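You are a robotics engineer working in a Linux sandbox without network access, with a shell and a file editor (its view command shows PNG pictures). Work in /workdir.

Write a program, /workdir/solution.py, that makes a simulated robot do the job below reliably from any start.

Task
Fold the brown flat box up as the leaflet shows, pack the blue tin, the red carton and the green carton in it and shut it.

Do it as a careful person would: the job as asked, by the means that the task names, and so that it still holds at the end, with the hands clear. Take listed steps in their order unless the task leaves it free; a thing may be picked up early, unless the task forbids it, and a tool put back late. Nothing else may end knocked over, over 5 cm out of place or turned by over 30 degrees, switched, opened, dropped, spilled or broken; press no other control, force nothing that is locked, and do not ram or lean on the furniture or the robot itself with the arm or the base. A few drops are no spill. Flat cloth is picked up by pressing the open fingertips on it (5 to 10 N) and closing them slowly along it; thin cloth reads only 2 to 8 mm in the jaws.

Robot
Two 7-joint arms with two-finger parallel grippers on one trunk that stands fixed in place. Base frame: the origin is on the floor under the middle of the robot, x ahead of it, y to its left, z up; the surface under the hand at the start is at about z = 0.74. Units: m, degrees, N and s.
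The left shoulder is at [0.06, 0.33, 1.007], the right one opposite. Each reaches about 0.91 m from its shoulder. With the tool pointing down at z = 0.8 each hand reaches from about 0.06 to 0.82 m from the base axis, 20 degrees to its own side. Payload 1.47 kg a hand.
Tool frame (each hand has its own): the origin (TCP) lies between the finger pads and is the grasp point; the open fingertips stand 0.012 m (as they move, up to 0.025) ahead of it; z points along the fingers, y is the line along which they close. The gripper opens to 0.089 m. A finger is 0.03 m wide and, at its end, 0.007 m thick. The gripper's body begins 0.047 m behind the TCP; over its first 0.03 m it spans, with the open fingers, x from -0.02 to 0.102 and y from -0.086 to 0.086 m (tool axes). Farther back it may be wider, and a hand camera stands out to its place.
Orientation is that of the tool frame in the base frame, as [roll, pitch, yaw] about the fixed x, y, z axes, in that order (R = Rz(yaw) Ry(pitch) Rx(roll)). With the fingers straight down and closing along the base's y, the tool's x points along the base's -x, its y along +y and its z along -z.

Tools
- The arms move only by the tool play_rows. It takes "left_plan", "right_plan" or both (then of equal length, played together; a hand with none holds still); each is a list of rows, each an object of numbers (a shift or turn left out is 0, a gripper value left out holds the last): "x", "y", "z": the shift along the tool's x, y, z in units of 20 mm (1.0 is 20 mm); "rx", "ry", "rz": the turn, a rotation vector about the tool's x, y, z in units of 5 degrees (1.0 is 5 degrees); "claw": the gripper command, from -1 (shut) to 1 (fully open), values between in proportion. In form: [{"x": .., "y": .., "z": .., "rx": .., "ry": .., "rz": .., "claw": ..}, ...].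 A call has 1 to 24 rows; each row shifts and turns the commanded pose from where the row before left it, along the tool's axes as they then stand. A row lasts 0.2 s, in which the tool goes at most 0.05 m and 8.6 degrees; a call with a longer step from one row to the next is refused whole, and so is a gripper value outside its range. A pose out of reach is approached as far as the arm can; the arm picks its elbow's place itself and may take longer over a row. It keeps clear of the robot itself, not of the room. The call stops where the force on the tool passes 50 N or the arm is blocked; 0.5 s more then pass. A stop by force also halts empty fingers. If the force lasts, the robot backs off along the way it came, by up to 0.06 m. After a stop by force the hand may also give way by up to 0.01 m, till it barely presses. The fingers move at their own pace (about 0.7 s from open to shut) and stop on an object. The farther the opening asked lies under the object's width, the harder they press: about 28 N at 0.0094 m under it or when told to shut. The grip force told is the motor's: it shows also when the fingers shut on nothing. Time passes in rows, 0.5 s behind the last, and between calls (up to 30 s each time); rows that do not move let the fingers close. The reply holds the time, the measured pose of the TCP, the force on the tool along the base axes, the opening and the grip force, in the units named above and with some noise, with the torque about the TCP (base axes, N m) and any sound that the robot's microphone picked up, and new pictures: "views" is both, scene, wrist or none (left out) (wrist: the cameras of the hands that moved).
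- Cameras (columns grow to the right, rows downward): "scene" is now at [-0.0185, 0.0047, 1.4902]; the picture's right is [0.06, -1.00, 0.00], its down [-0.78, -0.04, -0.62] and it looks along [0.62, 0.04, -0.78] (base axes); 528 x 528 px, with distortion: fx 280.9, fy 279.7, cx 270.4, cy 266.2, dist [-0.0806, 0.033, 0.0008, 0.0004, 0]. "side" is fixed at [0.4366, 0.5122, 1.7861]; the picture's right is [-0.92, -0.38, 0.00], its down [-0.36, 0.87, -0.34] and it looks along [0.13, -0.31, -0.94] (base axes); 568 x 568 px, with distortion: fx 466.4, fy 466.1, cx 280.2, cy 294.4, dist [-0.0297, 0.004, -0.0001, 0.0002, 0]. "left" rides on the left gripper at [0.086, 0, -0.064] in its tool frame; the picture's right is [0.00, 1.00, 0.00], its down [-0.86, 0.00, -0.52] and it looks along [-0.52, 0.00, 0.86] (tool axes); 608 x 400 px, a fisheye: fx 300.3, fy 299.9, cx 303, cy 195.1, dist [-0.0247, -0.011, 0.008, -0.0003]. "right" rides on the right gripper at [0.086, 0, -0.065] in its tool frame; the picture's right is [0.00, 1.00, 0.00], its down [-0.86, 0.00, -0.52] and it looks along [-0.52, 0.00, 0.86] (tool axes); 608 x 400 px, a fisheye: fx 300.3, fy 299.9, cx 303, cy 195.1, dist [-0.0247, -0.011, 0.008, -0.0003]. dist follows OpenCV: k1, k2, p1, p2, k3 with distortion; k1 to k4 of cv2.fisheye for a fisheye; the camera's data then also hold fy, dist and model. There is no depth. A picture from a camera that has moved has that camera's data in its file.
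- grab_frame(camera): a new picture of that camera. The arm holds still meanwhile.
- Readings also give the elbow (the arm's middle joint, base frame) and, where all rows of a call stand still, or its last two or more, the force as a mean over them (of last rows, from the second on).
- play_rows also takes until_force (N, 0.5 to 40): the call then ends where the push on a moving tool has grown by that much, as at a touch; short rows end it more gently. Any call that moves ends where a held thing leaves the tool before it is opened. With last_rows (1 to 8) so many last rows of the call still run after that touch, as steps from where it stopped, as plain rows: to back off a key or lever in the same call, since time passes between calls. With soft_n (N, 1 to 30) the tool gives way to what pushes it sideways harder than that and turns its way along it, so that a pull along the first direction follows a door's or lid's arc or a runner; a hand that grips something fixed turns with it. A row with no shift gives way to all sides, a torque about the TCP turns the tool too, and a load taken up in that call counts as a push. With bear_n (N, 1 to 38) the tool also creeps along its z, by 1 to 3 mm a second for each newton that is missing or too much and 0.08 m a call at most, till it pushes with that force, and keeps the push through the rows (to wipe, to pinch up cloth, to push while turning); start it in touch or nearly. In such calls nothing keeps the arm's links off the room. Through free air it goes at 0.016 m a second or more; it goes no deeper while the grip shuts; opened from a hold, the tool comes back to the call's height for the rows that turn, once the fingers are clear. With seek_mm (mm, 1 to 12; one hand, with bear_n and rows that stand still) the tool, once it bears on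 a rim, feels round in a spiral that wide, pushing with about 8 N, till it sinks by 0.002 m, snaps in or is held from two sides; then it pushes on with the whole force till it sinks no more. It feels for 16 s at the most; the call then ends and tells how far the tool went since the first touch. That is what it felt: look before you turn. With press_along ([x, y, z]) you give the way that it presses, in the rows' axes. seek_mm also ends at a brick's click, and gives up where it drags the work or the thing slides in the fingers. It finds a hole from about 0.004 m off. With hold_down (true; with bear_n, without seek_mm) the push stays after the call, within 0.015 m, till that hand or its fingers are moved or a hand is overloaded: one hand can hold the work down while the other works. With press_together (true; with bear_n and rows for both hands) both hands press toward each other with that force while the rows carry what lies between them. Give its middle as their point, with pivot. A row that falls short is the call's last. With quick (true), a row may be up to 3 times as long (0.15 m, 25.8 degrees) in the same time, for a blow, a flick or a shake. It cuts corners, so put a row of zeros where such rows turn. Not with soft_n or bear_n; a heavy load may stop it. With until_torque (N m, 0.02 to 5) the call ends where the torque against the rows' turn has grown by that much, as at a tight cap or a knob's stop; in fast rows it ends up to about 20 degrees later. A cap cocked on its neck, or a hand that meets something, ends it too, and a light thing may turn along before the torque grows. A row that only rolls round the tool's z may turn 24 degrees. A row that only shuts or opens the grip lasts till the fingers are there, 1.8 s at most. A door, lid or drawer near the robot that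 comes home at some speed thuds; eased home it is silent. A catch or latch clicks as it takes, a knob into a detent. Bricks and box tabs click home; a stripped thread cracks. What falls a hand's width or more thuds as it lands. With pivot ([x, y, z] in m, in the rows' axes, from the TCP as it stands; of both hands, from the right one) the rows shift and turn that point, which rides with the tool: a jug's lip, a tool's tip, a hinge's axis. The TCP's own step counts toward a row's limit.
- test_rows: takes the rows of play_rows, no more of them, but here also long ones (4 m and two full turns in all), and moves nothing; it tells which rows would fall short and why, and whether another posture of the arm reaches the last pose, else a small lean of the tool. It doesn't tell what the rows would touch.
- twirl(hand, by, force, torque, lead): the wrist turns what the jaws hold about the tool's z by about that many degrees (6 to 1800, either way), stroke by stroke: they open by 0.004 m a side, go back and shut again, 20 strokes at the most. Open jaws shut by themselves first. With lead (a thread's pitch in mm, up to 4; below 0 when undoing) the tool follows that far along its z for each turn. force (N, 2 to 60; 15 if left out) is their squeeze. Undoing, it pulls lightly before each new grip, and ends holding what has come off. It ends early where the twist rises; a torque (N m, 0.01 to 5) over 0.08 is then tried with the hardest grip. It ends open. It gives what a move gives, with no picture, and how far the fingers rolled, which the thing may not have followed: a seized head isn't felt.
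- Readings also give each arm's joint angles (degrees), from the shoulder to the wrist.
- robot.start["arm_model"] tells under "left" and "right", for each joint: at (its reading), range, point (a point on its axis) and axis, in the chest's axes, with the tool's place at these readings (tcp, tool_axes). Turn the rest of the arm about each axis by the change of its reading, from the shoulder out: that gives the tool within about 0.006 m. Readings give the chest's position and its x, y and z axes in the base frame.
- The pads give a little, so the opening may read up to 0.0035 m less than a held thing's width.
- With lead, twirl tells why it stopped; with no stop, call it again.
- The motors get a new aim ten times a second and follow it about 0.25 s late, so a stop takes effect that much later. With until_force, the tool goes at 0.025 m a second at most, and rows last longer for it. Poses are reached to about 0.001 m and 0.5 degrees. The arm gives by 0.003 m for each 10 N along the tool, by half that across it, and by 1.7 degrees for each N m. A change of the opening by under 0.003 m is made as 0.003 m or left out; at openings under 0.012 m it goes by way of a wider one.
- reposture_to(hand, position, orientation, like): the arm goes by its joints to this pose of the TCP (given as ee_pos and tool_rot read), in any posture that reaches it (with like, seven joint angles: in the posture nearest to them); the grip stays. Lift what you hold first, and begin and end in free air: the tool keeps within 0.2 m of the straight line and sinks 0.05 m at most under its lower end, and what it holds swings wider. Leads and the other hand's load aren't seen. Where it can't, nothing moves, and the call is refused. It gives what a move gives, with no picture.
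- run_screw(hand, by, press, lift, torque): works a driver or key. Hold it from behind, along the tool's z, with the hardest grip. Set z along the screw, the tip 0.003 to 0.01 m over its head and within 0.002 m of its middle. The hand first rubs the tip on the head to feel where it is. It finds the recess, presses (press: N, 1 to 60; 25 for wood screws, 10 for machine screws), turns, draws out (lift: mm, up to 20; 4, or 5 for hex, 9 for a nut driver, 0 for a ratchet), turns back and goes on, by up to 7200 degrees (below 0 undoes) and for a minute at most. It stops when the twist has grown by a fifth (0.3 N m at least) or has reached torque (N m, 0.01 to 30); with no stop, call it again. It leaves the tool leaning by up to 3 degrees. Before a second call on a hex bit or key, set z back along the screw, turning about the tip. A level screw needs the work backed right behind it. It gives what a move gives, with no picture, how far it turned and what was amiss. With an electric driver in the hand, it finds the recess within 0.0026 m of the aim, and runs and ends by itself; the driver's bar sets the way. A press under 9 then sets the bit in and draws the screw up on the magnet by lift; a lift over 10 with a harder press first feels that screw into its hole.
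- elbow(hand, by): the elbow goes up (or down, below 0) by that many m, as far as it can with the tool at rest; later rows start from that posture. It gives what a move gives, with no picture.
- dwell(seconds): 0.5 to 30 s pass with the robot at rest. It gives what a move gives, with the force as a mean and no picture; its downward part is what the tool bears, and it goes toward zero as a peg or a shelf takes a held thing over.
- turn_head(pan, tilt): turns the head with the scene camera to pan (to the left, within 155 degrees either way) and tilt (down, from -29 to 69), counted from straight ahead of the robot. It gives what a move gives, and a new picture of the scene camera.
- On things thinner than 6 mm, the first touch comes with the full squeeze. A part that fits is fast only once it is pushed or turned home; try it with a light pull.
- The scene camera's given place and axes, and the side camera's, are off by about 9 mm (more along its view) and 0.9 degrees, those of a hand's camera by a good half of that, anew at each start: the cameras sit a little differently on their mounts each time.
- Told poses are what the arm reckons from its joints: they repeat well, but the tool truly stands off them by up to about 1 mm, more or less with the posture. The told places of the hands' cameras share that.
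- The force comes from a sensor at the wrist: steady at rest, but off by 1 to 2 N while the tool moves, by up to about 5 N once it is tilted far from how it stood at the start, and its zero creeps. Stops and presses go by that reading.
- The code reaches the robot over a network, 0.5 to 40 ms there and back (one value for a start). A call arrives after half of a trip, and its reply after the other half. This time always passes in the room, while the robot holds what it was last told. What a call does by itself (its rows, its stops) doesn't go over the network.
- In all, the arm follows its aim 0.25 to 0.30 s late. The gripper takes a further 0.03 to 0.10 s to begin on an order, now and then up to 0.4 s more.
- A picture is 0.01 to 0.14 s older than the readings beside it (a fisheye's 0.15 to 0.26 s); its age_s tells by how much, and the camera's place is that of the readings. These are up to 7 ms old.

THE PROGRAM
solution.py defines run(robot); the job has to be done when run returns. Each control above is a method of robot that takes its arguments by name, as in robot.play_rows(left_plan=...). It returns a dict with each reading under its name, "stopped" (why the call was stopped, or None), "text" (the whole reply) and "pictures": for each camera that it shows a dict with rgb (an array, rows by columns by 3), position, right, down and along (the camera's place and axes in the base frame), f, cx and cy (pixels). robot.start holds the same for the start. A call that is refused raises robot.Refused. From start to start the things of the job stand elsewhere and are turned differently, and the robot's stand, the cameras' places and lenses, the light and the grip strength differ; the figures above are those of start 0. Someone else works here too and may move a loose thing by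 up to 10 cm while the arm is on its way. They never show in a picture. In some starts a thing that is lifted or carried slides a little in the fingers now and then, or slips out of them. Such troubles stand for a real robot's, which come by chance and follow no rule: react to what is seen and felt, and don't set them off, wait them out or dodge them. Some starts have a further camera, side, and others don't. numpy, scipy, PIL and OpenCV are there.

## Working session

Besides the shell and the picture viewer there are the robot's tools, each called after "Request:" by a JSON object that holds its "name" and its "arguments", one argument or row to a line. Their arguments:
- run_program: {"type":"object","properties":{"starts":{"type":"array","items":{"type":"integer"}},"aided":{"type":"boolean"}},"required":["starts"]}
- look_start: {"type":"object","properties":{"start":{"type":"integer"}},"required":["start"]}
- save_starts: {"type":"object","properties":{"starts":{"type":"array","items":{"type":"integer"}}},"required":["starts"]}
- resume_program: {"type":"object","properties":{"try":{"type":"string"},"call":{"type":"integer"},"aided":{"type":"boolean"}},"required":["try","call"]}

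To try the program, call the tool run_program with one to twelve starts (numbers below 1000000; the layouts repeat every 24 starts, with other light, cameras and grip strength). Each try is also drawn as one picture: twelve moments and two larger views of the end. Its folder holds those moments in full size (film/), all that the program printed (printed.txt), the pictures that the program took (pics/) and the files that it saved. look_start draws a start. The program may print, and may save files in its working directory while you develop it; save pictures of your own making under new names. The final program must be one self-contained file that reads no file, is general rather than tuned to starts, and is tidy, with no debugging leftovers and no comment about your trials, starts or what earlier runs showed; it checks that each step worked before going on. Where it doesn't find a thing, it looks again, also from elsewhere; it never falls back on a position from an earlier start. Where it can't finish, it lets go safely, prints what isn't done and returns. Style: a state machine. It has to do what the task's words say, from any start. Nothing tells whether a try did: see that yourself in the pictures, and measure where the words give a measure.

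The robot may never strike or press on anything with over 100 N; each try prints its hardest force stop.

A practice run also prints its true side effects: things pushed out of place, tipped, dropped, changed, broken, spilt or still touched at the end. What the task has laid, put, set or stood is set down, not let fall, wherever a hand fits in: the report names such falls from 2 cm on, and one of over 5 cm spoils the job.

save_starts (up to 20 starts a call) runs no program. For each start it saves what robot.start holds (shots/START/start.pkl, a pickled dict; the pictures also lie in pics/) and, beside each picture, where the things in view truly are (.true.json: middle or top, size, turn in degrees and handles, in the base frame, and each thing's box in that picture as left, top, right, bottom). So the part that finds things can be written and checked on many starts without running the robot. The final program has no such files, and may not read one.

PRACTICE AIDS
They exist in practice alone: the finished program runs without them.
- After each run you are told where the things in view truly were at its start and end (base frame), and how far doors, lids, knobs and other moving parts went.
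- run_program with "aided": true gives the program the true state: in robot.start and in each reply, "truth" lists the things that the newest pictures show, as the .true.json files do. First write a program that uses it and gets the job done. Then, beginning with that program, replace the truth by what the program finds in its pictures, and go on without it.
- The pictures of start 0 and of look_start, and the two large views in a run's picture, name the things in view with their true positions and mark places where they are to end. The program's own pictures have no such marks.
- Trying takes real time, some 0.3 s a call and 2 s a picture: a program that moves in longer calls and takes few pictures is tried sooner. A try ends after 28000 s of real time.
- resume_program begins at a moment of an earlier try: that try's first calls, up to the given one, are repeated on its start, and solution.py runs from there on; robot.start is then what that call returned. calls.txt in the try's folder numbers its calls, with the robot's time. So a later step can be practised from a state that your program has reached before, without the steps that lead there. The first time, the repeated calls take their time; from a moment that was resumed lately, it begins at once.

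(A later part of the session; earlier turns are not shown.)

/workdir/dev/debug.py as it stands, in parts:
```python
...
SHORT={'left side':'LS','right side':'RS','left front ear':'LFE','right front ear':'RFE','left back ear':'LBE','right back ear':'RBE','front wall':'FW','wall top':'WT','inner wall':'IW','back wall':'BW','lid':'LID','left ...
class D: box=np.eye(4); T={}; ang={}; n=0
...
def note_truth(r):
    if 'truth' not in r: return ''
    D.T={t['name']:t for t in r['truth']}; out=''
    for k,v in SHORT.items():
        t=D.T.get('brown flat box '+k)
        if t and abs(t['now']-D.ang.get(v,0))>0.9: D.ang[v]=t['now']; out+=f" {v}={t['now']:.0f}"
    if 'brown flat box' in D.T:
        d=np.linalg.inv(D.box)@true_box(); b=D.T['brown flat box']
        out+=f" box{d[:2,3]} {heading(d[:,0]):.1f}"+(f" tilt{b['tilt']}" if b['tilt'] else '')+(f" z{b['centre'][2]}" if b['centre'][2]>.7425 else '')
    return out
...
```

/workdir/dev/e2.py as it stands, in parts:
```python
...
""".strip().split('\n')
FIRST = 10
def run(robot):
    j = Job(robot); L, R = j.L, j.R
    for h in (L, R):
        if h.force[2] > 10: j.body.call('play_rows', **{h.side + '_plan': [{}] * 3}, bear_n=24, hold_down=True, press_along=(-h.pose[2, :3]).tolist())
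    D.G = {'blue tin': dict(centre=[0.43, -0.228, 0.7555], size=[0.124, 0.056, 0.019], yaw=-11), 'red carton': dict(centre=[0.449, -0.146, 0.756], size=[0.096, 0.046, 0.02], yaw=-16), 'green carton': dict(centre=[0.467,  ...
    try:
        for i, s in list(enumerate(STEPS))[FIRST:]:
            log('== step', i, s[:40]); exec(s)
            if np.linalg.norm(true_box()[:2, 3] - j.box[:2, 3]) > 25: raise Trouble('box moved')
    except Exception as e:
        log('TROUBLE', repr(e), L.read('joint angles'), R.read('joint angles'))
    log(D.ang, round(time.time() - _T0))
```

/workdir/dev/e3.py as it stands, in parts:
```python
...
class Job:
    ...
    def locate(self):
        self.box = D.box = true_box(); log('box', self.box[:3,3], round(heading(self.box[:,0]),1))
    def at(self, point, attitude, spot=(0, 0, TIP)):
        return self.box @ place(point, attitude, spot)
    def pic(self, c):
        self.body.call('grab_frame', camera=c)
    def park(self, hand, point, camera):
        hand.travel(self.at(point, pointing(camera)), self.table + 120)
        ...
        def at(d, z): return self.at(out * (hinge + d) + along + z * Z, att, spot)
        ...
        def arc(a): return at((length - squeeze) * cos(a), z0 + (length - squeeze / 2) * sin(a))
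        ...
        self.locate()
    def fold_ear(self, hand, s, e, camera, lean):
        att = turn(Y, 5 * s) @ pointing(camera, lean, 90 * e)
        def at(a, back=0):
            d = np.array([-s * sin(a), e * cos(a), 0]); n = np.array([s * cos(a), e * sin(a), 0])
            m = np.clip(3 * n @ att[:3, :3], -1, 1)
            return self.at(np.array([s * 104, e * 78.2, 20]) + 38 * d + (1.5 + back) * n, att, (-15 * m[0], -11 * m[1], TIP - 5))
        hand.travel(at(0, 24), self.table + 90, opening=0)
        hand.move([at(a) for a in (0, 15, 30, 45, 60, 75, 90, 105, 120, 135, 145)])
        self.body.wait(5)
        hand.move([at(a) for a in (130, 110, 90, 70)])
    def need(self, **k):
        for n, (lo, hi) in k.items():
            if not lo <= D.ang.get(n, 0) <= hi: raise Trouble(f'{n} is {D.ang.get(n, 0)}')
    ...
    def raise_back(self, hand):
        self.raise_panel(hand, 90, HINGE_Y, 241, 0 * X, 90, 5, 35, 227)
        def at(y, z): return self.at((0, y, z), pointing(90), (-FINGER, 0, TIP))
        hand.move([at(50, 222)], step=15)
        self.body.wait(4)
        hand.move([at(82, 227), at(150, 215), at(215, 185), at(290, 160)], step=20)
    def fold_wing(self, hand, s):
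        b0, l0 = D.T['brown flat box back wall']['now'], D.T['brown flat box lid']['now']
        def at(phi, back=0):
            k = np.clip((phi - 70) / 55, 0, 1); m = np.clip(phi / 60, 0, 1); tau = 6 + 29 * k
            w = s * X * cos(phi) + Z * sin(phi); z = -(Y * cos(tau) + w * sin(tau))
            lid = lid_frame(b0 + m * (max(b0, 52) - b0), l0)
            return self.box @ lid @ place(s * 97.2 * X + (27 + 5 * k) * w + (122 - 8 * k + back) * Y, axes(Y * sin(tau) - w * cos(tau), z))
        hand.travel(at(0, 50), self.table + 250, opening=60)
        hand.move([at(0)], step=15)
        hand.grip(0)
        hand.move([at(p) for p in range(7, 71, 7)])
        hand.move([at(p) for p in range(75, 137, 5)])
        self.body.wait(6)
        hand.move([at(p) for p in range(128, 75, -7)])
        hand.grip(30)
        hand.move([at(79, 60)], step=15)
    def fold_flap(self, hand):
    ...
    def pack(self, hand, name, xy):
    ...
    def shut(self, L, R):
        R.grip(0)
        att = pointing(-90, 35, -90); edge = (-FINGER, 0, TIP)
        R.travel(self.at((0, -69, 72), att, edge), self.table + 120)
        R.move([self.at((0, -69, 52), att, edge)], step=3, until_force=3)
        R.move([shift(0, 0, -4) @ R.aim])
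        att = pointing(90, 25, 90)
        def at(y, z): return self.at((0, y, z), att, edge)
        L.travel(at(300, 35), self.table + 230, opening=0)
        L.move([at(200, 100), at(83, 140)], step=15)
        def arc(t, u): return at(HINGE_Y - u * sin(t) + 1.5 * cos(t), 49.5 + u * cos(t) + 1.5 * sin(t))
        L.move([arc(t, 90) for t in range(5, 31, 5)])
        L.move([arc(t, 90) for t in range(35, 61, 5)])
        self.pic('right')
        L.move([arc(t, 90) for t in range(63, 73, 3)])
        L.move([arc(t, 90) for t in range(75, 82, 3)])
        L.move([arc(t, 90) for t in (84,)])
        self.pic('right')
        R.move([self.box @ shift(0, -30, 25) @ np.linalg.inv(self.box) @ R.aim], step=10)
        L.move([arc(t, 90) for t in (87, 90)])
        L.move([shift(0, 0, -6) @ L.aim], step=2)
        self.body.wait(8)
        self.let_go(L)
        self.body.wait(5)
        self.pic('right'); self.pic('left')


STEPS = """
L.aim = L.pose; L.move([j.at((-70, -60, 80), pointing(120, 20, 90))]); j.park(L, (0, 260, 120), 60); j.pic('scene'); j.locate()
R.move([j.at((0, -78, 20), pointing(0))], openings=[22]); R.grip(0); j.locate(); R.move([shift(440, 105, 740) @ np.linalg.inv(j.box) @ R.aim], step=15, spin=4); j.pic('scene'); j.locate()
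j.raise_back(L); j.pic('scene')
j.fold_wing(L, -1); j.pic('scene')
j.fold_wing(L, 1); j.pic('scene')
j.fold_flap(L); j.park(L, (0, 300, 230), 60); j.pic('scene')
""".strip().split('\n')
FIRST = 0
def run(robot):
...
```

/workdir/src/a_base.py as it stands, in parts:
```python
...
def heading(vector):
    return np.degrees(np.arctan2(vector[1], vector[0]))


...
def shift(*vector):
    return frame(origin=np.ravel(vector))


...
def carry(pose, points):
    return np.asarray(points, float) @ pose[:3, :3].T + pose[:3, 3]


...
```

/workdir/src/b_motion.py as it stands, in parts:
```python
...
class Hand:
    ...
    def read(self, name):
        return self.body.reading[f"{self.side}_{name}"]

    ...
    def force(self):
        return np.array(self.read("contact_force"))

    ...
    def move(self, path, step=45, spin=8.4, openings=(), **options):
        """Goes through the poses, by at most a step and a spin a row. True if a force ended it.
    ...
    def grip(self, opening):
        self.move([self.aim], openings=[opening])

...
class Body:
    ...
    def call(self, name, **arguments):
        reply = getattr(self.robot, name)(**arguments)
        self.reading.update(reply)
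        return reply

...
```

Request:
{"name": "resume_program", "arguments": {
  "try": "025_start16",
  "call": 116,
  "aided": true
}}

```text
start 16: the program ran to its end; ended at 256 s after 1 calls; force stops 0; side effects: none; picture: runs/026_start16/film.png
truly, at the start (base frame, m): brown flat box middle [0.449, 0.211, 0.741], turned 0.0 degrees; blue tin middle [0.43, -0.228, 0.755], turned -11.0 degrees; brown flat box inside top [0.449, 0.213, 0.743], turned 0.0 degrees; red carton middle [0.449, -0.146, 0.756], turned -16.0 degrees; green carton middle [0.467, -0.07, 0.755], turned -16.0 degrees; goods board middle [0.448, -0.152, 0.743], turned -13.0 degrees; brown flat box left side middle [0.323, 0.211, 0.741], turned to 0.0 degrees (shut 90.0, open 0.0); brown flat box front wall middle [0.449, 0.105, 0.741], turned to -0.0 degrees (shut 90.0, open 0.0); brown flat box back wall middle [0.449, 0.317, 0.741], turned to -0.0 degrees (shut 90.0, open 0.0); brown flat box wall top middle [0.449, 0.078, 0.741], turned to -0.0 degrees (shut 90.0, open 0.0); brown flat box left front ear middle [0.323, 0.104, 0.741], turned to -0.0 degrees (shut 90.0, open 0.0); brown flat box left back ear middle [0.324, 0.316, 0.741], turned to 0.0 degrees (shut 90.0, open 0.0); brown flat box inner wall middle [0.449, 0.051, 0.741], turned to 0.0 degrees (shut 90.0, open 0.0); brown flat box right side middle [0.575, 0.211, 0.741], turned to 0.0 degrees (shut 90.0, open 0.0); brown flat box right front ear middle [0.574, 0.103, 0.741], turned to -0.0 degrees (shut 90.0, open 0.0); brown flat box right back ear middle [0.574, 0.316, 0.741], turned to 0.0 degrees (shut 90.0, open 0.0)
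truly, at the end (base frame, m): brown flat box middle [0.438, 0.207, 0.742], turned 6.0 degrees; blue tin middle [0.43, -0.228, 0.755], turned -11.0 degrees; brown flat box inside top [0.437, 0.209, 0.743], turned 6.0 degrees; red carton middle [0.449, -0.146, 0.756], turned -16.0 degrees; green carton middle [0.467, -0.07, 0.755], turned -16.0 degrees; brown flat box inner wall middle [0.446, 0.133, 0.767], turned to 98.1 degrees (shut 90.0, open 0.0); brown flat box front wall middle [0.447, 0.126, 0.766], turned to 89.5 degrees (shut 90.0, open 0.0); brown flat box wall top middle [0.447, 0.129, 0.79], turned to 80.9 degrees (shut 90.0, open 0.0); brown flat box right front ear middle [0.519, 0.138, 0.766], turned to 89.6 degrees (shut 90.0, open 0.0); brown flat box left side middle [0.336, 0.196, 0.766], turned to 88.8 degrees (shut 90.0, open 0.0); brown flat box right side middle [0.539, 0.219, 0.766], turned to 88.8 degrees (shut 90.0, open 0.0); brown flat box left back ear middle [0.354, 0.28, 0.766], turned to 81.7 degrees (shut 90.0, open 0.0); brown flat box right back ear middle [0.503, 0.298, 0.766], turned to 80.6 degrees (shut 90.0, open 0.0); brown flat box back wall middle [0.426, 0.312, 0.741], turned to -0.0 degrees (shut 90.0, open 0.0); brown flat box left lid wing middle [0.299, 0.402, 0.742], turned to 0.0 degrees (shut 90.0, open 0.0); goods board middle [0.448, -0.152, 0.743], turned -13.0 degrees
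truly, parts that move: brown flat box left side turns from 90 (shut) to 0 (open) degrees: 0 at the start, 0 to 88.8 on the way, 88.8 at the end; brown flat box front wall turns from 90 (shut) to 0 (open) degrees: -0 at the start, -0 to 90.4 on the way, 89.5 at the end; brown flat box back wall turns from 90 (shut) to 0 (open) degrees: -0 at the start, -1.8 to -0 on the way, -0 at the end; brown flat box wall top turns from 90 (shut) to 0 (open) degrees: -0 at the start, -0 to 80.9 on the way, 80.9 at the end; brown flat box left front ear turns from 90 (shut) to 0 (open) degrees: -0 at the start, -0 to -0 on the way, -0 at the end; brown flat box left back ear turns from 90 (shut) to 0 (open) degrees: 0 at the start, 0 to 81.7 on the way, 81.7 at the end; brown flat box inner wall turns from 90 (shut) to 0 (open) degrees: 0 at the start, 0 to 121.7 on the way, 98.1 at the end; brown flat box right side turns from 90 (shut) to 0 (open) degrees: 0 at the start, 0 to 88.8 on the way, 88.8 at the end
```

```bash
cd /workdir && ./L
```

```text
## /workdir/runs/026_start16
box [437.8 207.2 740. ] 6.6
== step 0 L.aim = L.pose; L.move([j.at((-70, -60, 
1 <modul/run t256 L[-70.2 -62.9 75.9] F[-0.1 0.4 0. ]  ['left hand out of reach, approached as far as the arm can: row 3 (row 3: the arm would meet the other arm; short by 0.006 m and 5.0 degrees)'] | box[0. 0.] -0.0
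TROUBLE Trouble('the left hand fell short of a pose') [9.7, -14.6, 19.4, 159.5, 48.3, 25.3, 116.3] [82.3, 48.0, -41.0, 92.8, 37.6, 53.7, 23.3]
{'LS': 88.8, 'RS': 88.8, 'RFE': 89.6, 'LBE': 81.7, 'RBE': 80.6, 'FW': 89.5, 'WT': 80.9, 'IW': 98.1} 62
```

```bash
cd /workdir && sed -i 's/L.move(\[j.at((-70, -60, 80), pointing(120, 20, 90))\]); j.park(L, (0, 260, 120), 60)/L.move([shift(30, 90, 40) @ L.aim], step=15); j.park(L, (0, 260, 120), 60)/' dev/e3.py && ./B e3
```

```text
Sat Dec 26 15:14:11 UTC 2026
```

Request:
{"name": "resume_program", "arguments": {
  "try": "025_start16",
  "call": 116,
  "aided": true
}}

```text
start 16: the program ran to its end; ended at 290 s after 18 calls; force stops 0; side effects: parcel front is still touched; parcel inner is still touched; picture: runs/027_start16/film.png
truly, at the start (base frame, m): brown flat box middle [0.449, 0.211, 0.741], turned 0.0 degrees; blue tin middle [0.43, -0.228, 0.755], turned -11.0 degrees; brown flat box inside top [0.449, 0.213, 0.743], turned 0.0 degrees; red carton middle [0.449, -0.146, 0.756], turned -16.0 degrees; green carton middle [0.467, -0.07, 0.755], turned -16.0 degrees; goods board middle [0.448, -0.152, 0.743], turned -13.0 degrees; brown flat box left side middle [0.323, 0.211, 0.741], turned to 0.0 degrees (shut 90.0, open 0.0); brown flat box front wall middle [0.449, 0.105, 0.741], turned to -0.0 degrees (shut 90.0, open 0.0); brown flat box back wall middle [0.449, 0.317, 0.741], turned to -0.0 degrees (shut 90.0, open 0.0); brown flat box wall top middle [0.449, 0.078, 0.741], turned to -0.0 degrees (shut 90.0, open 0.0); brown flat box left front ear middle [0.323, 0.104, 0.741], turned to -0.0 degrees (shut 90.0, open 0.0); brown flat box left back ear middle [0.324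, 0.316, 0.741], turned to 0.0 degrees (shut 90.0, open 0.0); brown flat box inner wall middle [0.449, 0.051, 0.741], turned to 0.0 degrees (shut 90.0, open 0.0); brown flat box right side middle [0.575, 0.211, 0.741], turned to 0.0 degrees (shut 90.0, open 0.0); brown flat box right front ear middle [0.574, 0.103, 0.741], turned to -0.0 degrees (shut 90.0, open 0.0); brown flat box right back ear middle [0.574, 0.316, 0.741], turned to 0.0 degrees (shut 90.0, open 0.0)
truly, at the end (base frame, m): brown flat box middle [0.439, 0.105, 0.742], turned 0.0 degrees; blue tin middle [0.43, -0.228, 0.755], turned -11.0 degrees; brown flat box inside top [0.439, 0.107, 0.743], turned 0.0 degrees; red carton middle [0.449, -0.146, 0.756], turned -16.0 degrees; green carton middle [0.467, -0.07, 0.755], turned -16.0 degrees; brown flat box wall top middle [0.439, 0.027, 0.79], turned to 80.5 degrees (shut 90.0, open 0.0); brown flat box inner wall middle [0.439, 0.03, 0.767], turned to 99.9 degrees (shut 90.0, open 0.0); brown flat box front wall middle [0.439, 0.023, 0.766], turned to 89.6 degrees (shut 90.0, open 0.0); brown flat box right front ear middle [0.512, 0.026, 0.766], turned to 89.6 degrees (shut 90.0, open 0.0); brown flat box right side middle [0.541, 0.105, 0.766], turned to 88.8 degrees (shut 90.0, open 0.0); brown flat box left side middle [0.337, 0.106, 0.766], turned to 88.8 degrees (shut 90.0, open 0.0); brown flat box lid flap middle [0.44, 0.407, 0.753], turned to 0.8 degrees (shut 90.0, open 0.0); brown flat box left back ear middle [0.364, 0.188, 0.767], turned to 81.6 degrees (shut 90.0, open 0.0); brown flat box right back ear middle [0.515, 0.188, 0.767], turned to 80.5 degrees (shut 90.0, open 0.0); goods board middle [0.448, -0.152, 0.743], turned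 -13.0 degrees; brown flat box back wall middle [0.44, 0.211, 0.742], turned to -0.8 degrees (shut 90.0, open 0.0)
truly, parts that move: brown flat box left side turns from 90 (shut) to 0 (open) degrees: 0 at the start, 0 to 88.8 on the way, 88.8 at the end; brown flat box front wall turns from 90 (shut) to 0 (open) degrees: -0 at the start, -0 to 89.7 on the way, 89.6 at the end; brown flat box back wall turns from 90 (shut) to 0 (open) degrees: -0 at the start, -0.8 to -0 on the way, -0.8 at the end; brown flat box wall top turns from 90 (shut) to 0 (open) degrees: -0 at the start, -0 to 80.9 on the way, 80.5 at the end; brown flat box left front ear turns from 90 (shut) to 0 (open) degrees: -0 at the start, -0 to -0 on the way, -0 at the end; brown flat box left back ear turns from 90 (shut) to 0 (open) degrees: 0 at the start, 0 to 81.7 on the way, 81.6 at the end; brown flat box inner wall turns from 90 (shut) to 0 (open) degrees: 0 at the start, 0 to 99.9 on the way, 99.9 at the end; brown flat box right side turns from 90 (shut) to 0 (open) degrees: 0 at the start, 0 to 88.8 on the way, 88.8 at the end
```

```bash
cd /workdir && ./L
```

```text
## /workdir/runs/027_start16
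box [437.8 207.2 740. ] 6.6
== step 0 L.aim = L.pose; L.move([shift(30, 90, 40
1 <modul/run t256 L[-31.9 14.1 102.8] F[0.  0. -0.1]   | box[0. 0.] -0.0
2 travel/park t260 L[0.4 260.6 119.9] F[-0.3 0.1 -0.1]   | box[0. 0.] -0.0
3 <modul/run t260 pic scene   | box[0. 0.] -0.0
box [437.8 207.2 740. ] 6.6
== step 1 R.move([j.at((0, -78, 20), pointing(0))]
4 <modul/run t261 R[0.1 -78.  18.7] F[-0.2 0.2 -0.1] w22.4   | box[0. 0.] -0.0
5 grip/<module> t262 R[0.3 -78.  18.9] F[0. 0.1 0.1] w9.5   | IW=100 box[0.  0.4] -0.0
box [437.8 207.6 740. ] 6.6
6 <modul/run t264 R[-19. -179.5  18.5] F[0.1 0.2 -0.2] w9.5   | box[ -10.1 -101.7] -6.9
7 <modul/run t264 pic scene   | box[ -10.1 -101.7] -6.9
box [439.4 105.4 740. ] -0.3
== step 2 j.raise_back(L); j.pic('scene')
8 travel/raise_pa t266 L[-0.2 342.3  5.4] F[-0.3 0.2 0.1]   | box[0.2 0.3] -0.0
9 raise_/raise_ba t267 L[0.1 342.7 -0.1] F[-2.  0.1 5.7]   | box[0.2 0. ] -0.0
10 raise_/raise_ba t268 L[-0.1 335.1  0.1] F[-0.1 5.2 1.3] r[1.1 -80.6 18.6] F[-0.3 -3.6 0.3] w9.5   | box[ 1. -2.] 0.0
11 raise_/raise_ba t271 L[-0.7 290.5 136.3] F[-0.1 2.3 0.2]   | LID=25 FL=2 box[ 0.4 -1. ] 0.1
12 raise_/raise_ba t273 L[-0.6 343.2  2.2] F[-0.  0.1 0.1]   | LID=4 FL=1 box[0.2 0. ] -0.0
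13 raise_/raise_ba t278 L[-0.8 198.7 207.3] F[-0.2 -0. -0.1]   | box[0.2 0. ] 0.0
14 raise_/raise_ba t281 L[-1.3 98.1 226.1] F[-0.2 0.2 0. ]   | box[0.2 0. ] 0.0
15 raise_/<module> t282 L[-1.3 65. 221. ] F[-0.2 0.3 -0.3]   | box[0.2 0. ] 0.0
16 raise_/<module> t287 l[-1.5 64.9 221.1] F[-0.1 0.3 -0.1] r[0.6 -78.5 18.8] F[0.1 0.4 -0.1] w9.5   | box[-0.  0.] 0.0
17 raise_/<module> t290 L[-1. 305. 159.6] F[-0.3 0.2 0.1]   | box[-0.  0.] 0.0
18 <modul/run t290 pic scene   | box[-0.  0.] 0.0
== step 3 j.fold_wing(L, -1); j.pic('scene')
TROUBLE KeyError('brown flat box lid') [-2.5, -12.6, -9.0, 137.5, -2.5, 55.0, 79.7] [86.7, 35.3, -46.8, 114.7, 36.5, 45.7, 18.6]
{'LS': 88.8, 'RS': 88.8, 'RFE': 89.6, 'LBE': 81.7, 'RBE': 80.6, 'FW': 89.5, 'WT': 80.9, 'IW': 99.6, 'LID': 3.9, 'FL': 0.8} 103
```

```bash
cd /workdir
ls shots/16/pics; python3 - <<'E'
s=open('dev/e2.py').read()
s=s.replace("def fold_ear(self, hand, s, e, camera, lean):","def fold_ear(self, hand, s, e, camera, lean, top=145):")
s=s.replace("for a in (0, 15, 30, 45, 60, 75, 90, 105, 120, 135, 145)])","for a in (0, 15, 30, 45, 60, 75, 90, 105, 120, 135, top - 8, top)])")
s=s.replace("for a in (130, 110, 90, 70)])","for a in (145, 130, 110, 90, 70)])")
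s=s.replace("241, 0 * X, 90, 5, 35, 227)","241, 0 * X, 90, 5, 50, 227)")
s=s.replace("D.T['brown flat box back wall']['now'], D.T['brown flat box lid']['now']","D.ang.get('BW', 0), D.ang.get('LID', 0)")
s=s.replace("""        self.body.call('grab_frame', camera=c)""","""        if c == 'all': self.body.call('play_rows', left_plan=[{}], right_plan=[{}], views='both')
        else: self.body.call('grab_frame', camera=c)""")
open('dev/e2.py','w').write(s)
a=s.index('STEPS = """'); b=s.index('""".strip()')
s=s[:a]+'''STEPS = """
j.pic('all'); j.fold_ear(L, 1, 1, 90, 15, 162); j.fold_ear(L, -1, 1, 0, 33, 162); j.park(L, (0, 300, 200), 90); j.pic('all'); j.locate()
j.raise_back(L); j.pic('all'); j.need(BW=(30, 70))
j.fold_wing(L, -1); j.pic('all')
j.fold_wing(L, 1); j.pic('all')
j.fold_flap(L); j.park(L, (0, 300, 230), 60); j.pic('all')
'''+s[b:]
s=s.replace("FIRST = 10","FIRST = 0").replace("if h.force[2] > 10:","if 0:")
open('dev/e3.py','w').write(s)
E
./B e3
```

```text
000_left.json
000_left.png
000_left.true.json
000_right.json
000_right.png
000_right.true.json
000_scene.json
000_scene.png
000_scene.true.json
000_side.json
000_side.png
000_side.true.json
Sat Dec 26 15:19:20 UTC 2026
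```

Request:
{"name": "resume_program", "arguments": {
  "try": "027_start16",
  "call": 123,
  "aided": true
}}

```text
start 16: the program ran to its end; ended at 323 s after 22 calls; force stops 0; side effects: parcel front is still touched; parcel inner is still touched; picture: runs/028_start16/film.png
truly, at the start (base frame, m): brown flat box middle [0.449, 0.211, 0.741], turned 0.0 degrees; blue tin middle [0.43, -0.228, 0.755], turned -11.0 degrees; brown flat box inside top [0.449, 0.213, 0.743], turned 0.0 degrees; red carton middle [0.449, -0.146, 0.756], turned -16.0 degrees; green carton middle [0.467, -0.07, 0.755], turned -16.0 degrees; goods board middle [0.448, -0.152, 0.743], turned -13.0 degrees; brown flat box left side middle [0.323, 0.211, 0.741], turned to 0.0 degrees (shut 90.0, open 0.0); brown flat box front wall middle [0.449, 0.105, 0.741], turned to -0.0 degrees (shut 90.0, open 0.0); brown flat box back wall middle [0.449, 0.317, 0.741], turned to -0.0 degrees (shut 90.0, open 0.0); brown flat box wall top middle [0.449, 0.078, 0.741], turned to -0.0 degrees (shut 90.0, open 0.0); brown flat box left front ear middle [0.323, 0.104, 0.741], turned to -0.0 degrees (shut 90.0, open 0.0); brown flat box left back ear middle [0.324, 0.316, 0.741], turned to 0.0 degrees (shut 90.0, open 0.0); brown flat box inner wall middle [0.449, 0.051, 0.741], turned to 0.0 degrees (shut 90.0, open 0.0); brown flat box right side middle [0.575, 0.211, 0.741], turned to 0.0 degrees (shut 90.0, open 0.0); brown flat box right front ear middle [0.574, 0.103, 0.741], turned to -0.0 degrees (shut 90.0, open 0.0); brown flat box right back ear middle [0.574, 0.316, 0.741], turned to 0.0 degrees (shut 90.0, open 0.0)
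truly, at the end (base frame, m): brown flat box middle [0.44, 0.105, 0.742], turned 0.0 degrees; blue tin middle [0.43, -0.228, 0.755], turned -11.0 degrees; brown flat box inside top [0.44, 0.107, 0.743], turned 0.0 degrees; red carton middle [0.449, -0.146, 0.756], turned -16.0 degrees; green carton middle [0.467, -0.07, 0.755], turned -16.0 degrees; brown flat box wall top middle [0.44, 0.027, 0.79], turned to 80.0 degrees (shut 90.0, open 0.0); brown flat box inner wall middle [0.44, 0.03, 0.767], turned to 100.4 degrees (shut 90.0, open 0.0); brown flat box front wall middle [0.44, 0.023, 0.766], turned to 89.6 degrees (shut 90.0, open 0.0); brown flat box lid flap middle [0.441, 0.345, 0.891], turned to 1.5 degrees (shut 90.0, open 0.0); brown flat box right front ear middle [0.512, 0.026, 0.766], turned to 89.6 degrees (shut 90.0, open 0.0); brown flat box right side middle [0.542, 0.105, 0.766], turned to 88.8 degrees (shut 90.0, open 0.0); brown flat box left side middle [0.338, 0.105, 0.766], turned to 88.8 degrees (shut 90.0, open 0.0); brown flat box lid middle [0.441, 0.281, 0.819], turned to 21.6 degrees (shut 90.0, open 0.0); brown flat box left back ear middle [0.365, 0.181, 0.766], turned to 95.9 degrees (shut 90.0, open 0.0); brown flat box right back ear middle [0.515, 0.181, 0.766], turned to 94.6 degrees (shut 90.0, open 0.0); goods board middle [0.448, -0.152, 0.743], turned -13.0 degrees
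truly, parts that move: brown flat box left side turns from 90 (shut) to 0 (open) degrees: 0 at the start, 0 to 88.8 on the way, 88.8 at the end; brown flat box front wall turns from 90 (shut) to 0 (open) degrees: -0 at the start, -0 to 90.3 on the way, 89.6 at the end; brown flat box back wall turns from 90 (shut) to 0 (open) degrees: -0 at the start, -0.2 to -0 on the way, -0.2 at the end; brown flat box wall top turns from 90 (shut) to 0 (open) degrees: -0 at the start, -0 to 80.9 on the way, 80 at the end; brown flat box left front ear turns from 90 (shut) to 0 (open) degrees: -0 at the start, -0 to -0 on the way, -0 at the end; brown flat box left back ear turns from 90 (shut) to 0 (open) degrees: 0 at the start, 0 to 163 on the way, 95.9 at the end; brown flat box inner wall turns from 90 (shut) to 0 (open) degrees: 0 at the start, 0 to 100.4 on the way, 100.4 at the end; brown flat box right side turns from 90 (shut) to 0 (open) degrees: 0 at the start, 0 to 88.8 on the way, 88.8 at the end
```

```bash
cd /workdir && ./L
```

```text
## /workdir/runs/028_start16
box [439.4 105.4 740. ] -0.3
== step 0 j.pic('all'); j.fold_ear(L, 1, 1, 90, 15
1 <modul/run t265 L[-32.9 360.2 120. ] F[-0.3 0.1 0. ] R[0.6 -78.2 18.7] F[-0.1 0.1 -0.1] w9.5   | box[0.2 0.2] 0.0
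2 travel/fold_ear t268 L[139.2 113.2 13.1] F[-0.1 0.3 0. ]   | box[0.2 0.2] 0.0
3 fold_e/<module> t271 L[78. 54.4 11.4] F[-0.8 0.7 0.1]   | RBE=161 box[ 1.  -0.2] -0.2
4 fold_e/<module> t276 l[78. 54.4 11.4] F[-0.8 0.7 -0.2] r[1. -78.5 18.7] F[0.4 -0.3 -0.4] w9.5   | box[ 1.  -0.2] -0.2
5 fold_e/<module> t278 L[77.9 104.9  9.2] F[-0.4 0.2 -0.1]   | RBE=95 box[0.2 0. ] 0.0
6 travel/fold_ear t282 L[-144.9 111.4  14.9] F[0.1 0.1 -0.1]   | box[ 0.8 -0.4] 0.3
7 fold_e/<module> t285 L[-74.4 47.6 12.2] F[0.5 0.7 0. ]   | LBE=163 box[ 0.  -0.4] 0.2
8 fold_e/<module> t290 l[-74.3 47.6 12. ] F[0.7 -0.1 -0.2] r[0.8 -78.6 18.7] F[-0.8 0.1 -0.2] w9.5   | box[ 0.2 -0.2] 0.2
9 fold_e/<module> t292 L[-83.3 98.7  8.4] F[0.2 0. -0.1]   | LBE=96 box[ 0.8 -0.4] 0.3
10 travel/park t296 L[1.2 300.1 200.2] F[-0.3 -0.  0. ]   | box[0.4 0. ] 0.1
11 <modul/run t297 L[1.1 299.9 200.2] F[-0.2 0.1 0. ] R[1. -78.6 18.7] F[-0.2 -0.  0.6] w9.5   | box[0.8 0. ] 0.1
box [440.2 105.4 740. ] -0.2
== step 1 j.raise_back(L); j.pic('all'); j.need(BW
12 travel/raise_pa t298 L[-0.2 343.  5.3] F[-0.1 -0.1 0.4]   | box[-0.4 -0. ] -0.0
13 raise_/raise_ba t299 L[-0.3 343.  -0.1] F[-2.2 -0.4 5.1]   | box[-0.5 -0.5] 0.2
14 raise_/raise_ba t300 L[-0.1 335.  0.3] F[0.1 3.7 -0.3] r[0.2 -80.5 18.8] F[-0.1 -3.1 0.3] w9.5   | box[ 0.2 -2. ] -0.1
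15 raise_/raise_ba t303 L[-0.6 248. 182.2] F[-0.2 1. -0.4]   | LID=33 FL=2 box[0.1 0. ] -0.1 tilt1 z0.743
16 raise_/raise_ba t306 L[-0.3 343.1  2.4] F[0. -0.2 -0.1]   | LID=8 FL=1 box[-0.5 -0.5] 0.2
17 raise_/raise_ba t311 L[-0.5 199.2 207.6] F[-0.5 0.9 -0.1]   | LID=37 FL=2 box[ 0.2 -0.5] -0.3 tilt1 z0.743
18 raise_/raise_ba t314 L[-0.6 97.9 225.5] F[-0.2 0.4 0.3]   | LID=44 box[-0.4 -0. ] -0.0 tilt1
19 raise_/<module> t315 L[-0.9 65.2 220.8] F[-0.4 0.3 1. ]   | LID=46 box[-0.4 -0.3] -0.0
20 raise_/<module> t319 l[-0.6 65.4 220.7] F[-0.5 0.7 0.5] r[0. -78.8 18.6] F[0.4 -0.5 -0.2] w9.5   | box[ 0.2 -0.5] -0.3
21 raise_/<module> t323 L[-1. 305.7 159.4] F[-0.2 -0.  0.1]   | LID=22 box[-0.5 -0.5] 0.2
22 <modul/run t324 L[-1.1 305.2 159.6] F[0. -0.1 -0.1] R[0. -78.8 18.6] F[-0.  0.1 -0.2] w9.5   | box[ 0.1 -0.5] 0.1
TROUBLE Trouble('BW is 0') [-23.9, -12.9, 11.5, 137.8, 3.0, 54.8, 75.3] [86.5, 35.3, -46.7, 114.6, 36.6, 45.7, 18.5]
{'LS': 88.8, 'RS': 88.8, 'RFE': 89.6, 'LBE': 96.0, 'RBE': 94.8, 'FW': 89.6, 'WT': 80.8, 'IW': 99.6, 'LID': 21.6, 'FL': 2.0} 155
```

```bash
cd /workdir
tail -2 runs/028_start16/calls.txt
python3 - <<'E'
s=open('dev/debug.py').read()
s=s.replace("""    for k,v in SHORT.items():
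""","""    if 'brown flat box lid' in D.T and 'brown flat box back wall' not in D.T:
        p=carry(np.linalg.inv(D.box),1000*np.array(D.T['brown flat box lid']['pivot']))
        c=carry(np.linalg.inv(D.box),1000*np.array(D.T['brown flat box lid']['centre']))
        D.hidden=heading((c-p)[1:])-D.T['brown flat box lid']['now']
        if abs(D.hidden-D.ang.get('BW',0))>1.4: D.ang['BW']=round(D.hidden,1); out+=f" BW~{D.hidden:.0f}"
    for k,v in SHORT.items():
""")
open('dev/debug.py','w').write(s)
s=open('dev/e2.py').read()
a=s.index('STEPS = """'); b=s.index('""".strip()')
s=s[:a]+'''STEPS = """
j.pic('all')
j.fold_wing(L, -1); j.pic('all')
j.fold_wing(L, 1); j.pic('all')
j.fold_flap(L); j.park(L, (0, 300, 230), 60); j.pic('all')
'''+s[b:]
s=s.replace("FIRST = 10","FIRST = 0").replace("if h.force[2] > 10:","if 0:")
open('dev/e3.py','w').write(s)
E
./B e3
```

```text
144 322.7 s play_rows
145 323.5 s play_rows
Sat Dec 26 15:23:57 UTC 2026
```

Request:
{"name": "resume_program", "arguments": {
  "try": "028_start16",
  "call": 145,
  "aided": true
}}

```text
start 16: the program ran to its end; ended at 401 s after 32 calls; force stops 0; side effects: parcel front is still touched; parcel inner is still touched; picture: runs/029_start16/film.png
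truly, at the start (base frame, m): brown flat box middle [0.449, 0.211, 0.741], turned 0.0 degrees; blue tin middle [0.43, -0.228, 0.755], turned -11.0 degrees; brown flat box inside top [0.449, 0.213, 0.743], turned 0.0 degrees; red carton middle [0.449, -0.146, 0.756], turned -16.0 degrees; green carton middle [0.467, -0.07, 0.755], turned -16.0 degrees; goods board middle [0.448, -0.152, 0.743], turned -13.0 degrees; brown flat box left side middle [0.323, 0.211, 0.741], turned to 0.0 degrees (shut 90.0, open 0.0); brown flat box front wall middle [0.449, 0.105, 0.741], turned to -0.0 degrees (shut 90.0, open 0.0); brown flat box back wall middle [0.449, 0.317, 0.741], turned to -0.0 degrees (shut 90.0, open 0.0); brown flat box wall top middle [0.449, 0.078, 0.741], turned to -0.0 degrees (shut 90.0, open 0.0); brown flat box left front ear middle [0.323, 0.104, 0.741], turned to -0.0 degrees (shut 90.0, open 0.0); brown flat box left back ear middle [0.324, 0.316, 0.741], turned to 0.0 degrees (shut 90.0, open 0.0); brown flat box inner wall middle [0.449, 0.051, 0.741], turned to 0.0 degrees (shut 90.0, open 0.0); brown flat box right side middle [0.575, 0.211, 0.741], turned to 0.0 degrees (shut 90.0, open 0.0); brown flat box right front ear middle [0.574, 0.103, 0.741], turned to -0.0 degrees (shut 90.0, open 0.0); brown flat box right back ear middle [0.574, 0.316, 0.741], turned to 0.0 degrees (shut 90.0, open 0.0)
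truly, at the end (base frame, m): brown flat box middle [0.44, 0.105, 0.742], turned 0.0 degrees; blue tin middle [0.43, -0.228, 0.755], turned -11.0 degrees; brown flat box inside top [0.44, 0.107, 0.743], turned 0.0 degrees; red carton middle [0.449, -0.146, 0.756], turned -16.0 degrees; green carton middle [0.467, -0.07, 0.755], turned -16.0 degrees; brown flat box wall top middle [0.44, 0.027, 0.79], turned to 78.7 degrees (shut 90.0, open 0.0); brown flat box inner wall middle [0.44, 0.03, 0.767], turned to 101.7 degrees (shut 90.0, open 0.0); brown flat box front wall middle [0.44, 0.023, 0.766], turned to 89.6 degrees (shut 90.0, open 0.0); brown flat box right front ear middle [0.513, 0.026, 0.766], turned to 89.6 degrees (shut 90.0, open 0.0); brown flat box right side middle [0.542, 0.105, 0.766], turned to 88.7 degrees (shut 90.0, open 0.0); brown flat box left side middle [0.338, 0.105, 0.766], turned to 88.7 degrees (shut 90.0, open 0.0); brown flat box lid flap middle [0.441, 0.368, 0.827], turned to 84.6 degrees (shut 90.0, open 0.0); brown flat box left back ear middle [0.365, 0.181, 0.766], turned to 95.8 degrees (shut 90.0, open 0.0); brown flat box right back ear middle [0.516, 0.181, 0.766], turned to 94.5 degrees (shut 90.0, open 0.0); goods board middle [0.448, -0.152, 0.743], turned -13.0 degrees; brown flat box back wall middle [0.441, 0.211, 0.744], turned to 6.1 degrees (shut 90.0, open 0.0)
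truly, parts that move: brown flat box left side turns from 90 (shut) to 0 (open) degrees: 0 at the start, 0 to 88.8 on the way, 88.7 at the end; brown flat box front wall turns from 90 (shut) to 0 (open) degrees: -0 at the start, -0 to 90.3 on the way, 89.6 at the end; brown flat box back wall turns from 90 (shut) to 0 (open) degrees: -0 at the start, -0.2 to 22.4 on the way, 6.1 at the end; brown flat box wall top turns from 90 (shut) to 0 (open) degrees: -0 at the start, -0 to 80.8 on the way, 78.7 at the end; brown flat box left front ear turns from 90 (shut) to 0 (open) degrees: -0 at the start, -0 to 89.6 on the way, 89.6 at the end; brown flat box left back ear turns from 90 (shut) to 0 (open) degrees: 0 at the start, 0 to 163 on the way, 95.8 at the end; brown flat box inner wall turns from 90 (shut) to 0 (open) degrees: 0 at the start, 0 to 101.7 on the way, 101.7 at the end; brown flat box right side turns from 90 (shut) to 0 (open) degrees: 0 at the start, 0 to 88.8 on the way, 88.7 at the end
```

```bash
cd /workdir && ./L
```

```text
## /workdir/runs/029_start16
box [439.8 105.1 740. ] -0.2
== step 0 j.pic('all')
1 <modul/run t326 L[0.1 305.8 160.2] F[-0.1 -0.1 0.1] R[0.3 -78.5 18.7] F[-0.1 0.2 -0.3] w9.5   | box[-0.1 -0.3] 0.2
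== step 1 j.fold_wing(L, -1); j.pic('all')
2 travel/fold_win t330 L[-125.7 241.1 153.7] F[0.5 -0.3 0.3] w60.5   | box[-0.   0.2] -0.0
3 fold_w/<module> t331 L[-124.9 208.  116.1] F[0.3 -0.2 0.1] w60.5   | box[0.5 0. ] -0.1
4 grip/fold_win t333 L[-124.8 205.5 113. ] F[0.2 -0.3 0.1] w2.8   | box[-0.1 -0.3] 0.2
5 fold_w/<module> t335 L[-106.3 120.2 163.5] F[-0.9 1.5 -1. ] w3.2   | BW~47 LID=27 LW=70 box[ 0.5 -1. ] 0.1 tilt1 z0.743
6 fold_w/<module> t338 L[-73.5 121.2 154.8] F[-5.1 1.3 3.1] w3.5 r[1.8 -79.5 19.7] F[2.5 -1.  2.1] w9.5   | BW~36 LID=44 LW=133 FL=-10 box[ 2.6 -1.2] -0.9 tilt1 z0.743
7 fold_w/<module> t345 l[-73.4 121.6 154.8] F[-3.4 0.9 1.8] w3.5 r[1.9 -79.6 19.6] F[3.2 -0.6 1. ] w9.5   | box[ 2.5 -1.5] -0.7 tilt1 z0.743
8 fold_w/<module> t347 L[-102.6 119.1 162.7] F[-0.5 3. -0.2] w2.8 r[0.9 -80.7 18.7] F[0.7 -3.7 0.9] w9.5   | BW~50 LID=22 LW=79 FL=-1 box[-0.1 -2.3] 0.2
9 grip/fold_win t348 L[-102.5 118.  162.7] F[-0.2 0.1 0. ] w30.1   | BW~23 LID=20 LW=78 box[-0.1 -0.3] 0.2
10 fold_w/<module> t350 L[-103.3 134.9 220.1] F[-0.1 -0. -0.2] w30.1   | box[ 0.4 -0.1] 0.2
11 <modul/run t350 L[-103.5 134.7 219.8] F[-0.2 -0. -0.1] w30.1 R[0.8 -78.6 18.6] F[0.1 -0.1 -0.3] w9.5   | LFE=90 box[ 0.5 -0.2] 0.1
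== step 2 j.fold_wing(L, 1); j.pic('all')
12 travel/fold_win t354 L[125.3 252.9 139.6] F[-0.2 -0.5 -0.2] w59.8   | box[ 0.5 -0.2] 0.1
13 fold_w/<module> t356 L[124.8 216. 105.1] F[-0.3 0.1 0. ] w59.8   | box[ 0.5 -0.2] 0.1
14 grip/fold_win t357 L[124.3 213.9 102.9] F[-0.2 -0.4 0. ] w2.8   | box[ 0.5 -0.2] 0.1
15 fold_w/<module> t360 L[106.2 123.9 162.6] F[1.  2.4 -0.3] w3.2 r[0.7 -79.1 19. ] F[-1. -2.2 0.7] w9.5   | BW~47 LID=25 RW=70 box[ 0.5 -0.7] -0.1 tilt1 z0.743
16 fold_w/<module> t363 L[75.9 125.4 156.1] F[4.4 1. 1.5] w3.5 r[0.3 -77.9 20. ] F[-3.6 -0.  3.7] w9.5   | BW~37 LID=43 RW=132 FL=-11 box[-1.   0.7] 0.8 tilt1 z0.743
17 fold_w/<module> t369 l[75.9 125.3 156. ] F[4.1 1.4 2.1] w3.5 r[0.1 -78.3 19.8] F[-3.5 0.1 3.1] w9.5   | box[-1. -0.] 0.8 tilt1 z0.743
18 fold_w/<module> t371 L[102.8 124. 162.1] F[0.8 3.2 0. ] w3.2 r[0.5 -81.6 18.7] F[-1.8 -3.4 1.8] w9.5   | BW~50 LID=20 RW=79 FL=-1 box[ 0.6 -3.2] -0.3
19 grip/fold_win t372 L[102.8 120.7 161.8] F[-0.4 -0.2 0.1] w30.1   | BW~22 RW=78 box[ 0.5 -0.2] 0.1
20 fold_w/<module> t374 L[102.7 139.6 220. ] F[-0.2 -0.2 0.3] w30.1   | box[ 0.5 -0.2] 0.1
21 <modul/run t375 L[102.6 139.4 219.5] F[-0.3 0.1 0.2] w30.1 R[0.7 -78.5 18.8] F[0.1 0.1 -0.5] w9.5   | box[ 0.4 -0.1] 0.2
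== step 3 j.fold_flap(L); j.park(L, (0, 300, 230),
22 travel/fold_fla t379 L[55.4 287.3 163.5] F[-0.1 -0.2 -0.1] w59.8   | box[ 0.5 -0.2] 0.1
23 fold_f/<module> t380 L[55.2 253.5 133.7] F[-0.1 -0. -0.1] w59.8   | box[ 0.5 -0.2] 0.1
24 grip/fold_fla t381 L[55.1 250.6 131.2] F[-0.1 -0.4 0.1] w2.8   | FL=0 box[ 0.5 -0.2] 0.1
25 fold_f/<module> t384 L[55.8 277.  34.8] F[-0.1 2.7 1.3] w3.2   | BW~0 WT=79 LID=7 FL=94 box[ 0.5 -1.5] -0.1
26 fold_f/<module> t386 L[55.7 266.4 28.4] F[0.3 3. 4.6] w2.8 r[0.4 -79.8 18.8] F[0.1 -2.7 -0.1] w9.5   | IW=102 FL=144 box[ 0.4 -1.5] 0.0
27 fold_f/<module> t393 l[55.8 266.5 28.1] F[0.3 3.3 4.9] w3.2 r[0.4 -79.9 18.8] F[-0.6 -2.9 0.3] w9.5   | box[ 0.4 -1.5] 0.0
28 fold_f/<module> t395 L[55.9 258.5 90.6] F[-0.  0.5 0.4] w2.8   | BW~6 LID=22 FL=87 box[-0.1 -0. ] 0.2
29 grip/fold_fla t396 L[55.9 258.6 90.2] F[-0.1 -0.3 -0.3] w30.1   | LID=18 FL=85 box[ 0.5 -0.2] 0.1
30 fold_f/<module> t398 L[55.1 233.5 145.5] F[-0.2 -0.3 -0.5] w30.1   | box[ 0.5 -0.2] 0.1
31 travel/park t400 L[-0.4 300.5 230. ] F[-0.3 -0.1 -0.1] w30.1   | box[ 0.4 -0.1] 0.2
32 <modul/run t401 L[-0.3 300.3 229.8] F[-0.2 -0.  0. ] w30.1 R[0.9 -78.5 18.6] F[0.  0. -0.3] w9.5   | box[ 0.4 -0.1] 0.2
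{'BW': np.float64(6.0), 'LS': 88.8, 'RS': 88.8, 'RFE': 89.6, 'LBE': 95.9, 'RBE': 94.6, 'FW': 89.6, 'WT': 79.1, 'IW': 101.5, 'LID': 17.7, 'FL': 84.7, 'LW': 78.0, 'LFE': 89.6, 'RW': 77.5} 313
```

```bash
cd /workdir
tail -1 runs/029_start16/calls.txt
python3 - <<'E'
s=open('dev/e2.py').read()
a=s.index('STEPS = """'); b=s.index('""".strip()')
s=s[:a]+'''STEPS = """
R.grip(30); R.move([shift(0, 0, 70) @ R.aim]); j.locate()
j.pack(R, 'blue tin', (0, 36)); j.pack(R, 'red carton', (-36, -31)); j.pack(R, 'green carton', (52, -31)); j.pic('all'); j.locate()
j.shut(L, R)
'''+s[b:]
s=s.replace("FIRST = 10","FIRST = 0").replace("if h.force[2] > 10:","if 0:")
s=s.replace("""        L.move([at(200, 100), at(83, 140)], step=15)
""","""        L.move([at(255, 55), at(200, 100)], step=15)
        L.move([at(140, 130)], step=15)
        L.move([at(83, 140)], step=15); self.pic('all')
""")
s=s.replace("""        self.pic('right')
        L.move([arc(t, 90) for t in range(63""","""        self.pic('all')
        L.move([arc(t, 90) for t in range(63""")
s=s.replace("""        self.pic('right')
        R.move([self.box @ shift(0, -30""","""        self.pic('all')
        R.move([self.box @ shift(0, -30""")
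s=s.replace("self.pic('right'); self.pic('left')","self.pic('all')")
open('dev/e3.py','w').write(s)
E
./B e3
```

```text
177 401.3 s play_rows
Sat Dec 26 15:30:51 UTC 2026
```

Request:
{"name": "resume_program", "arguments": {
  "try": "029_start16",
  "call": 177,
  "aided": true
}}

```text
start 16: the program ran to its end; ended at 457 s after 37 calls; force stops 1, the hardest at 52 N; side effects: parcel front is still touched; parcel roll is still touched; parcel lid is still touched; picture: runs/030_start16/film.png
truly, at the start (base frame, m): brown flat box middle [0.449, 0.211, 0.741], turned 0.0 degrees; blue tin middle [0.43, -0.228, 0.755], turned -11.0 degrees; brown flat box inside top [0.449, 0.213, 0.743], turned 0.0 degrees; red carton middle [0.449, -0.146, 0.756], turned -16.0 degrees; green carton middle [0.467, -0.07, 0.755], turned -16.0 degrees; goods board middle [0.448, -0.152, 0.743], turned -13.0 degrees; brown flat box left side middle [0.323, 0.211, 0.741], turned to 0.0 degrees (shut 90.0, open 0.0); brown flat box front wall middle [0.449, 0.105, 0.741], turned to -0.0 degrees (shut 90.0, open 0.0); brown flat box back wall middle [0.449, 0.317, 0.741], turned to -0.0 degrees (shut 90.0, open 0.0); brown flat box wall top middle [0.449, 0.078, 0.741], turned to -0.0 degrees (shut 90.0, open 0.0); brown flat box left front ear middle [0.323, 0.104, 0.741], turned to -0.0 degrees (shut 90.0, open 0.0); brown flat box left back ear middle [0.324, 0.316, 0.741], turned to 0.0 degrees (shut 90.0, open 0.0); brown flat box inner wall middle [0.449, 0.051, 0.741], turned to 0.0 degrees (shut 90.0, open 0.0); brown flat box right side middle [0.575, 0.211, 0.741], turned to 0.0 degrees (shut 90.0, open 0.0); brown flat box right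 front ear middle [0.574, 0.103, 0.741], turned to -0.0 degrees (shut 90.0, open 0.0); brown flat box right back ear middle [0.574, 0.316, 0.741], turned to 0.0 degrees (shut 90.0, open 0.0)
truly, at the end (base frame, m): brown flat box middle [0.448, 0.096, 0.741], turned -3.0 degrees; blue tin middle [0.451, 0.134, 0.752], turned -4.0 degrees; brown flat box inside top [0.448, 0.097, 0.743], turned -3.0 degrees; red carton middle [0.412, 0.068, 0.753], turned -3.0 degrees; green carton middle [0.5, 0.063, 0.752], turned -3.0 degrees; brown flat box wall top middle [0.445, 0.017, 0.79], turned to 76.2 degrees (shut 90.0, open 0.0); brown flat box lid middle [0.45, 0.125, 0.846], turned to 41.4 degrees (shut 90.0, open 0.0); brown flat box front wall middle [0.444, 0.014, 0.766], turned to 89.8 degrees (shut 90.0, open 0.0); brown flat box inner wall middle [0.445, 0.021, 0.768], turned to 102.7 degrees (shut 90.0, open 0.0); brown flat box lid flap middle [0.446, 0.058, 0.891], turned to 84.4 degrees (shut 90.0, open 0.0); brown flat box left lid wing middle [0.347, 0.115, 0.837], turned to 75.9 degrees (shut 90.0, open 0.0); brown flat box back wall middle [0.452, 0.177, 0.766], turned to 90.7 degrees (shut 90.0, open 0.0); brown flat box right lid wing middle [0.55, 0.105, 0.837], turned to 75.5 degrees (shut 90.0, open 0.0); brown flat box left back ear middle [0.376, 0.175, 0.766], turned to 95.7 degrees (shut 90.0, open 0.0); brown flat box right back ear middle [0.527, 0.168, 0.766], turned to 94.4 degrees (shut 90.0, open 0.0); brown flat box right side middle [0.55, 0.091, 0.766], turned to 88.5 degrees (shut 90.0, open 0.0)
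truly, parts that move: brown flat box left side turns from 90 (shut) to 0 (open) degrees: 0 at the start, 0 to 88.8 on the way, 88.7 at the end; brown flat box front wall turns from 90 (shut) to 0 (open) degrees: -0 at the start, -0 to 90.5 on the way, 89.8 at the end; brown flat box back wall turns from 90 (shut) to 0 (open) degrees: -0 at the start, -0 to 90.7 on the way, 90.7 at the end; brown flat box wall top turns from 90 (shut) to 0 (open) degrees: -0 at the start, -0 to 80 on the way, 76.2 at the end; brown flat box left front ear turns from 90 (shut) to 0 (open) degrees: -0 at the start, -0 to -0 on the way, -0 at the end; brown flat box left back ear turns from 90 (shut) to 0 (open) degrees: 0 at the start, 0 to 95.9 on the way, 95.7 at the end; brown flat box inner wall turns from 90 (shut) to 0 (open) degrees: 0 at the start, 0 to 102.7 on the way, 102.7 at the end; brown flat box right side turns from 90 (shut) to 0 (open) degrees: 0 at the start, 0 to 88.8 on the way, 88.5 at the end
```

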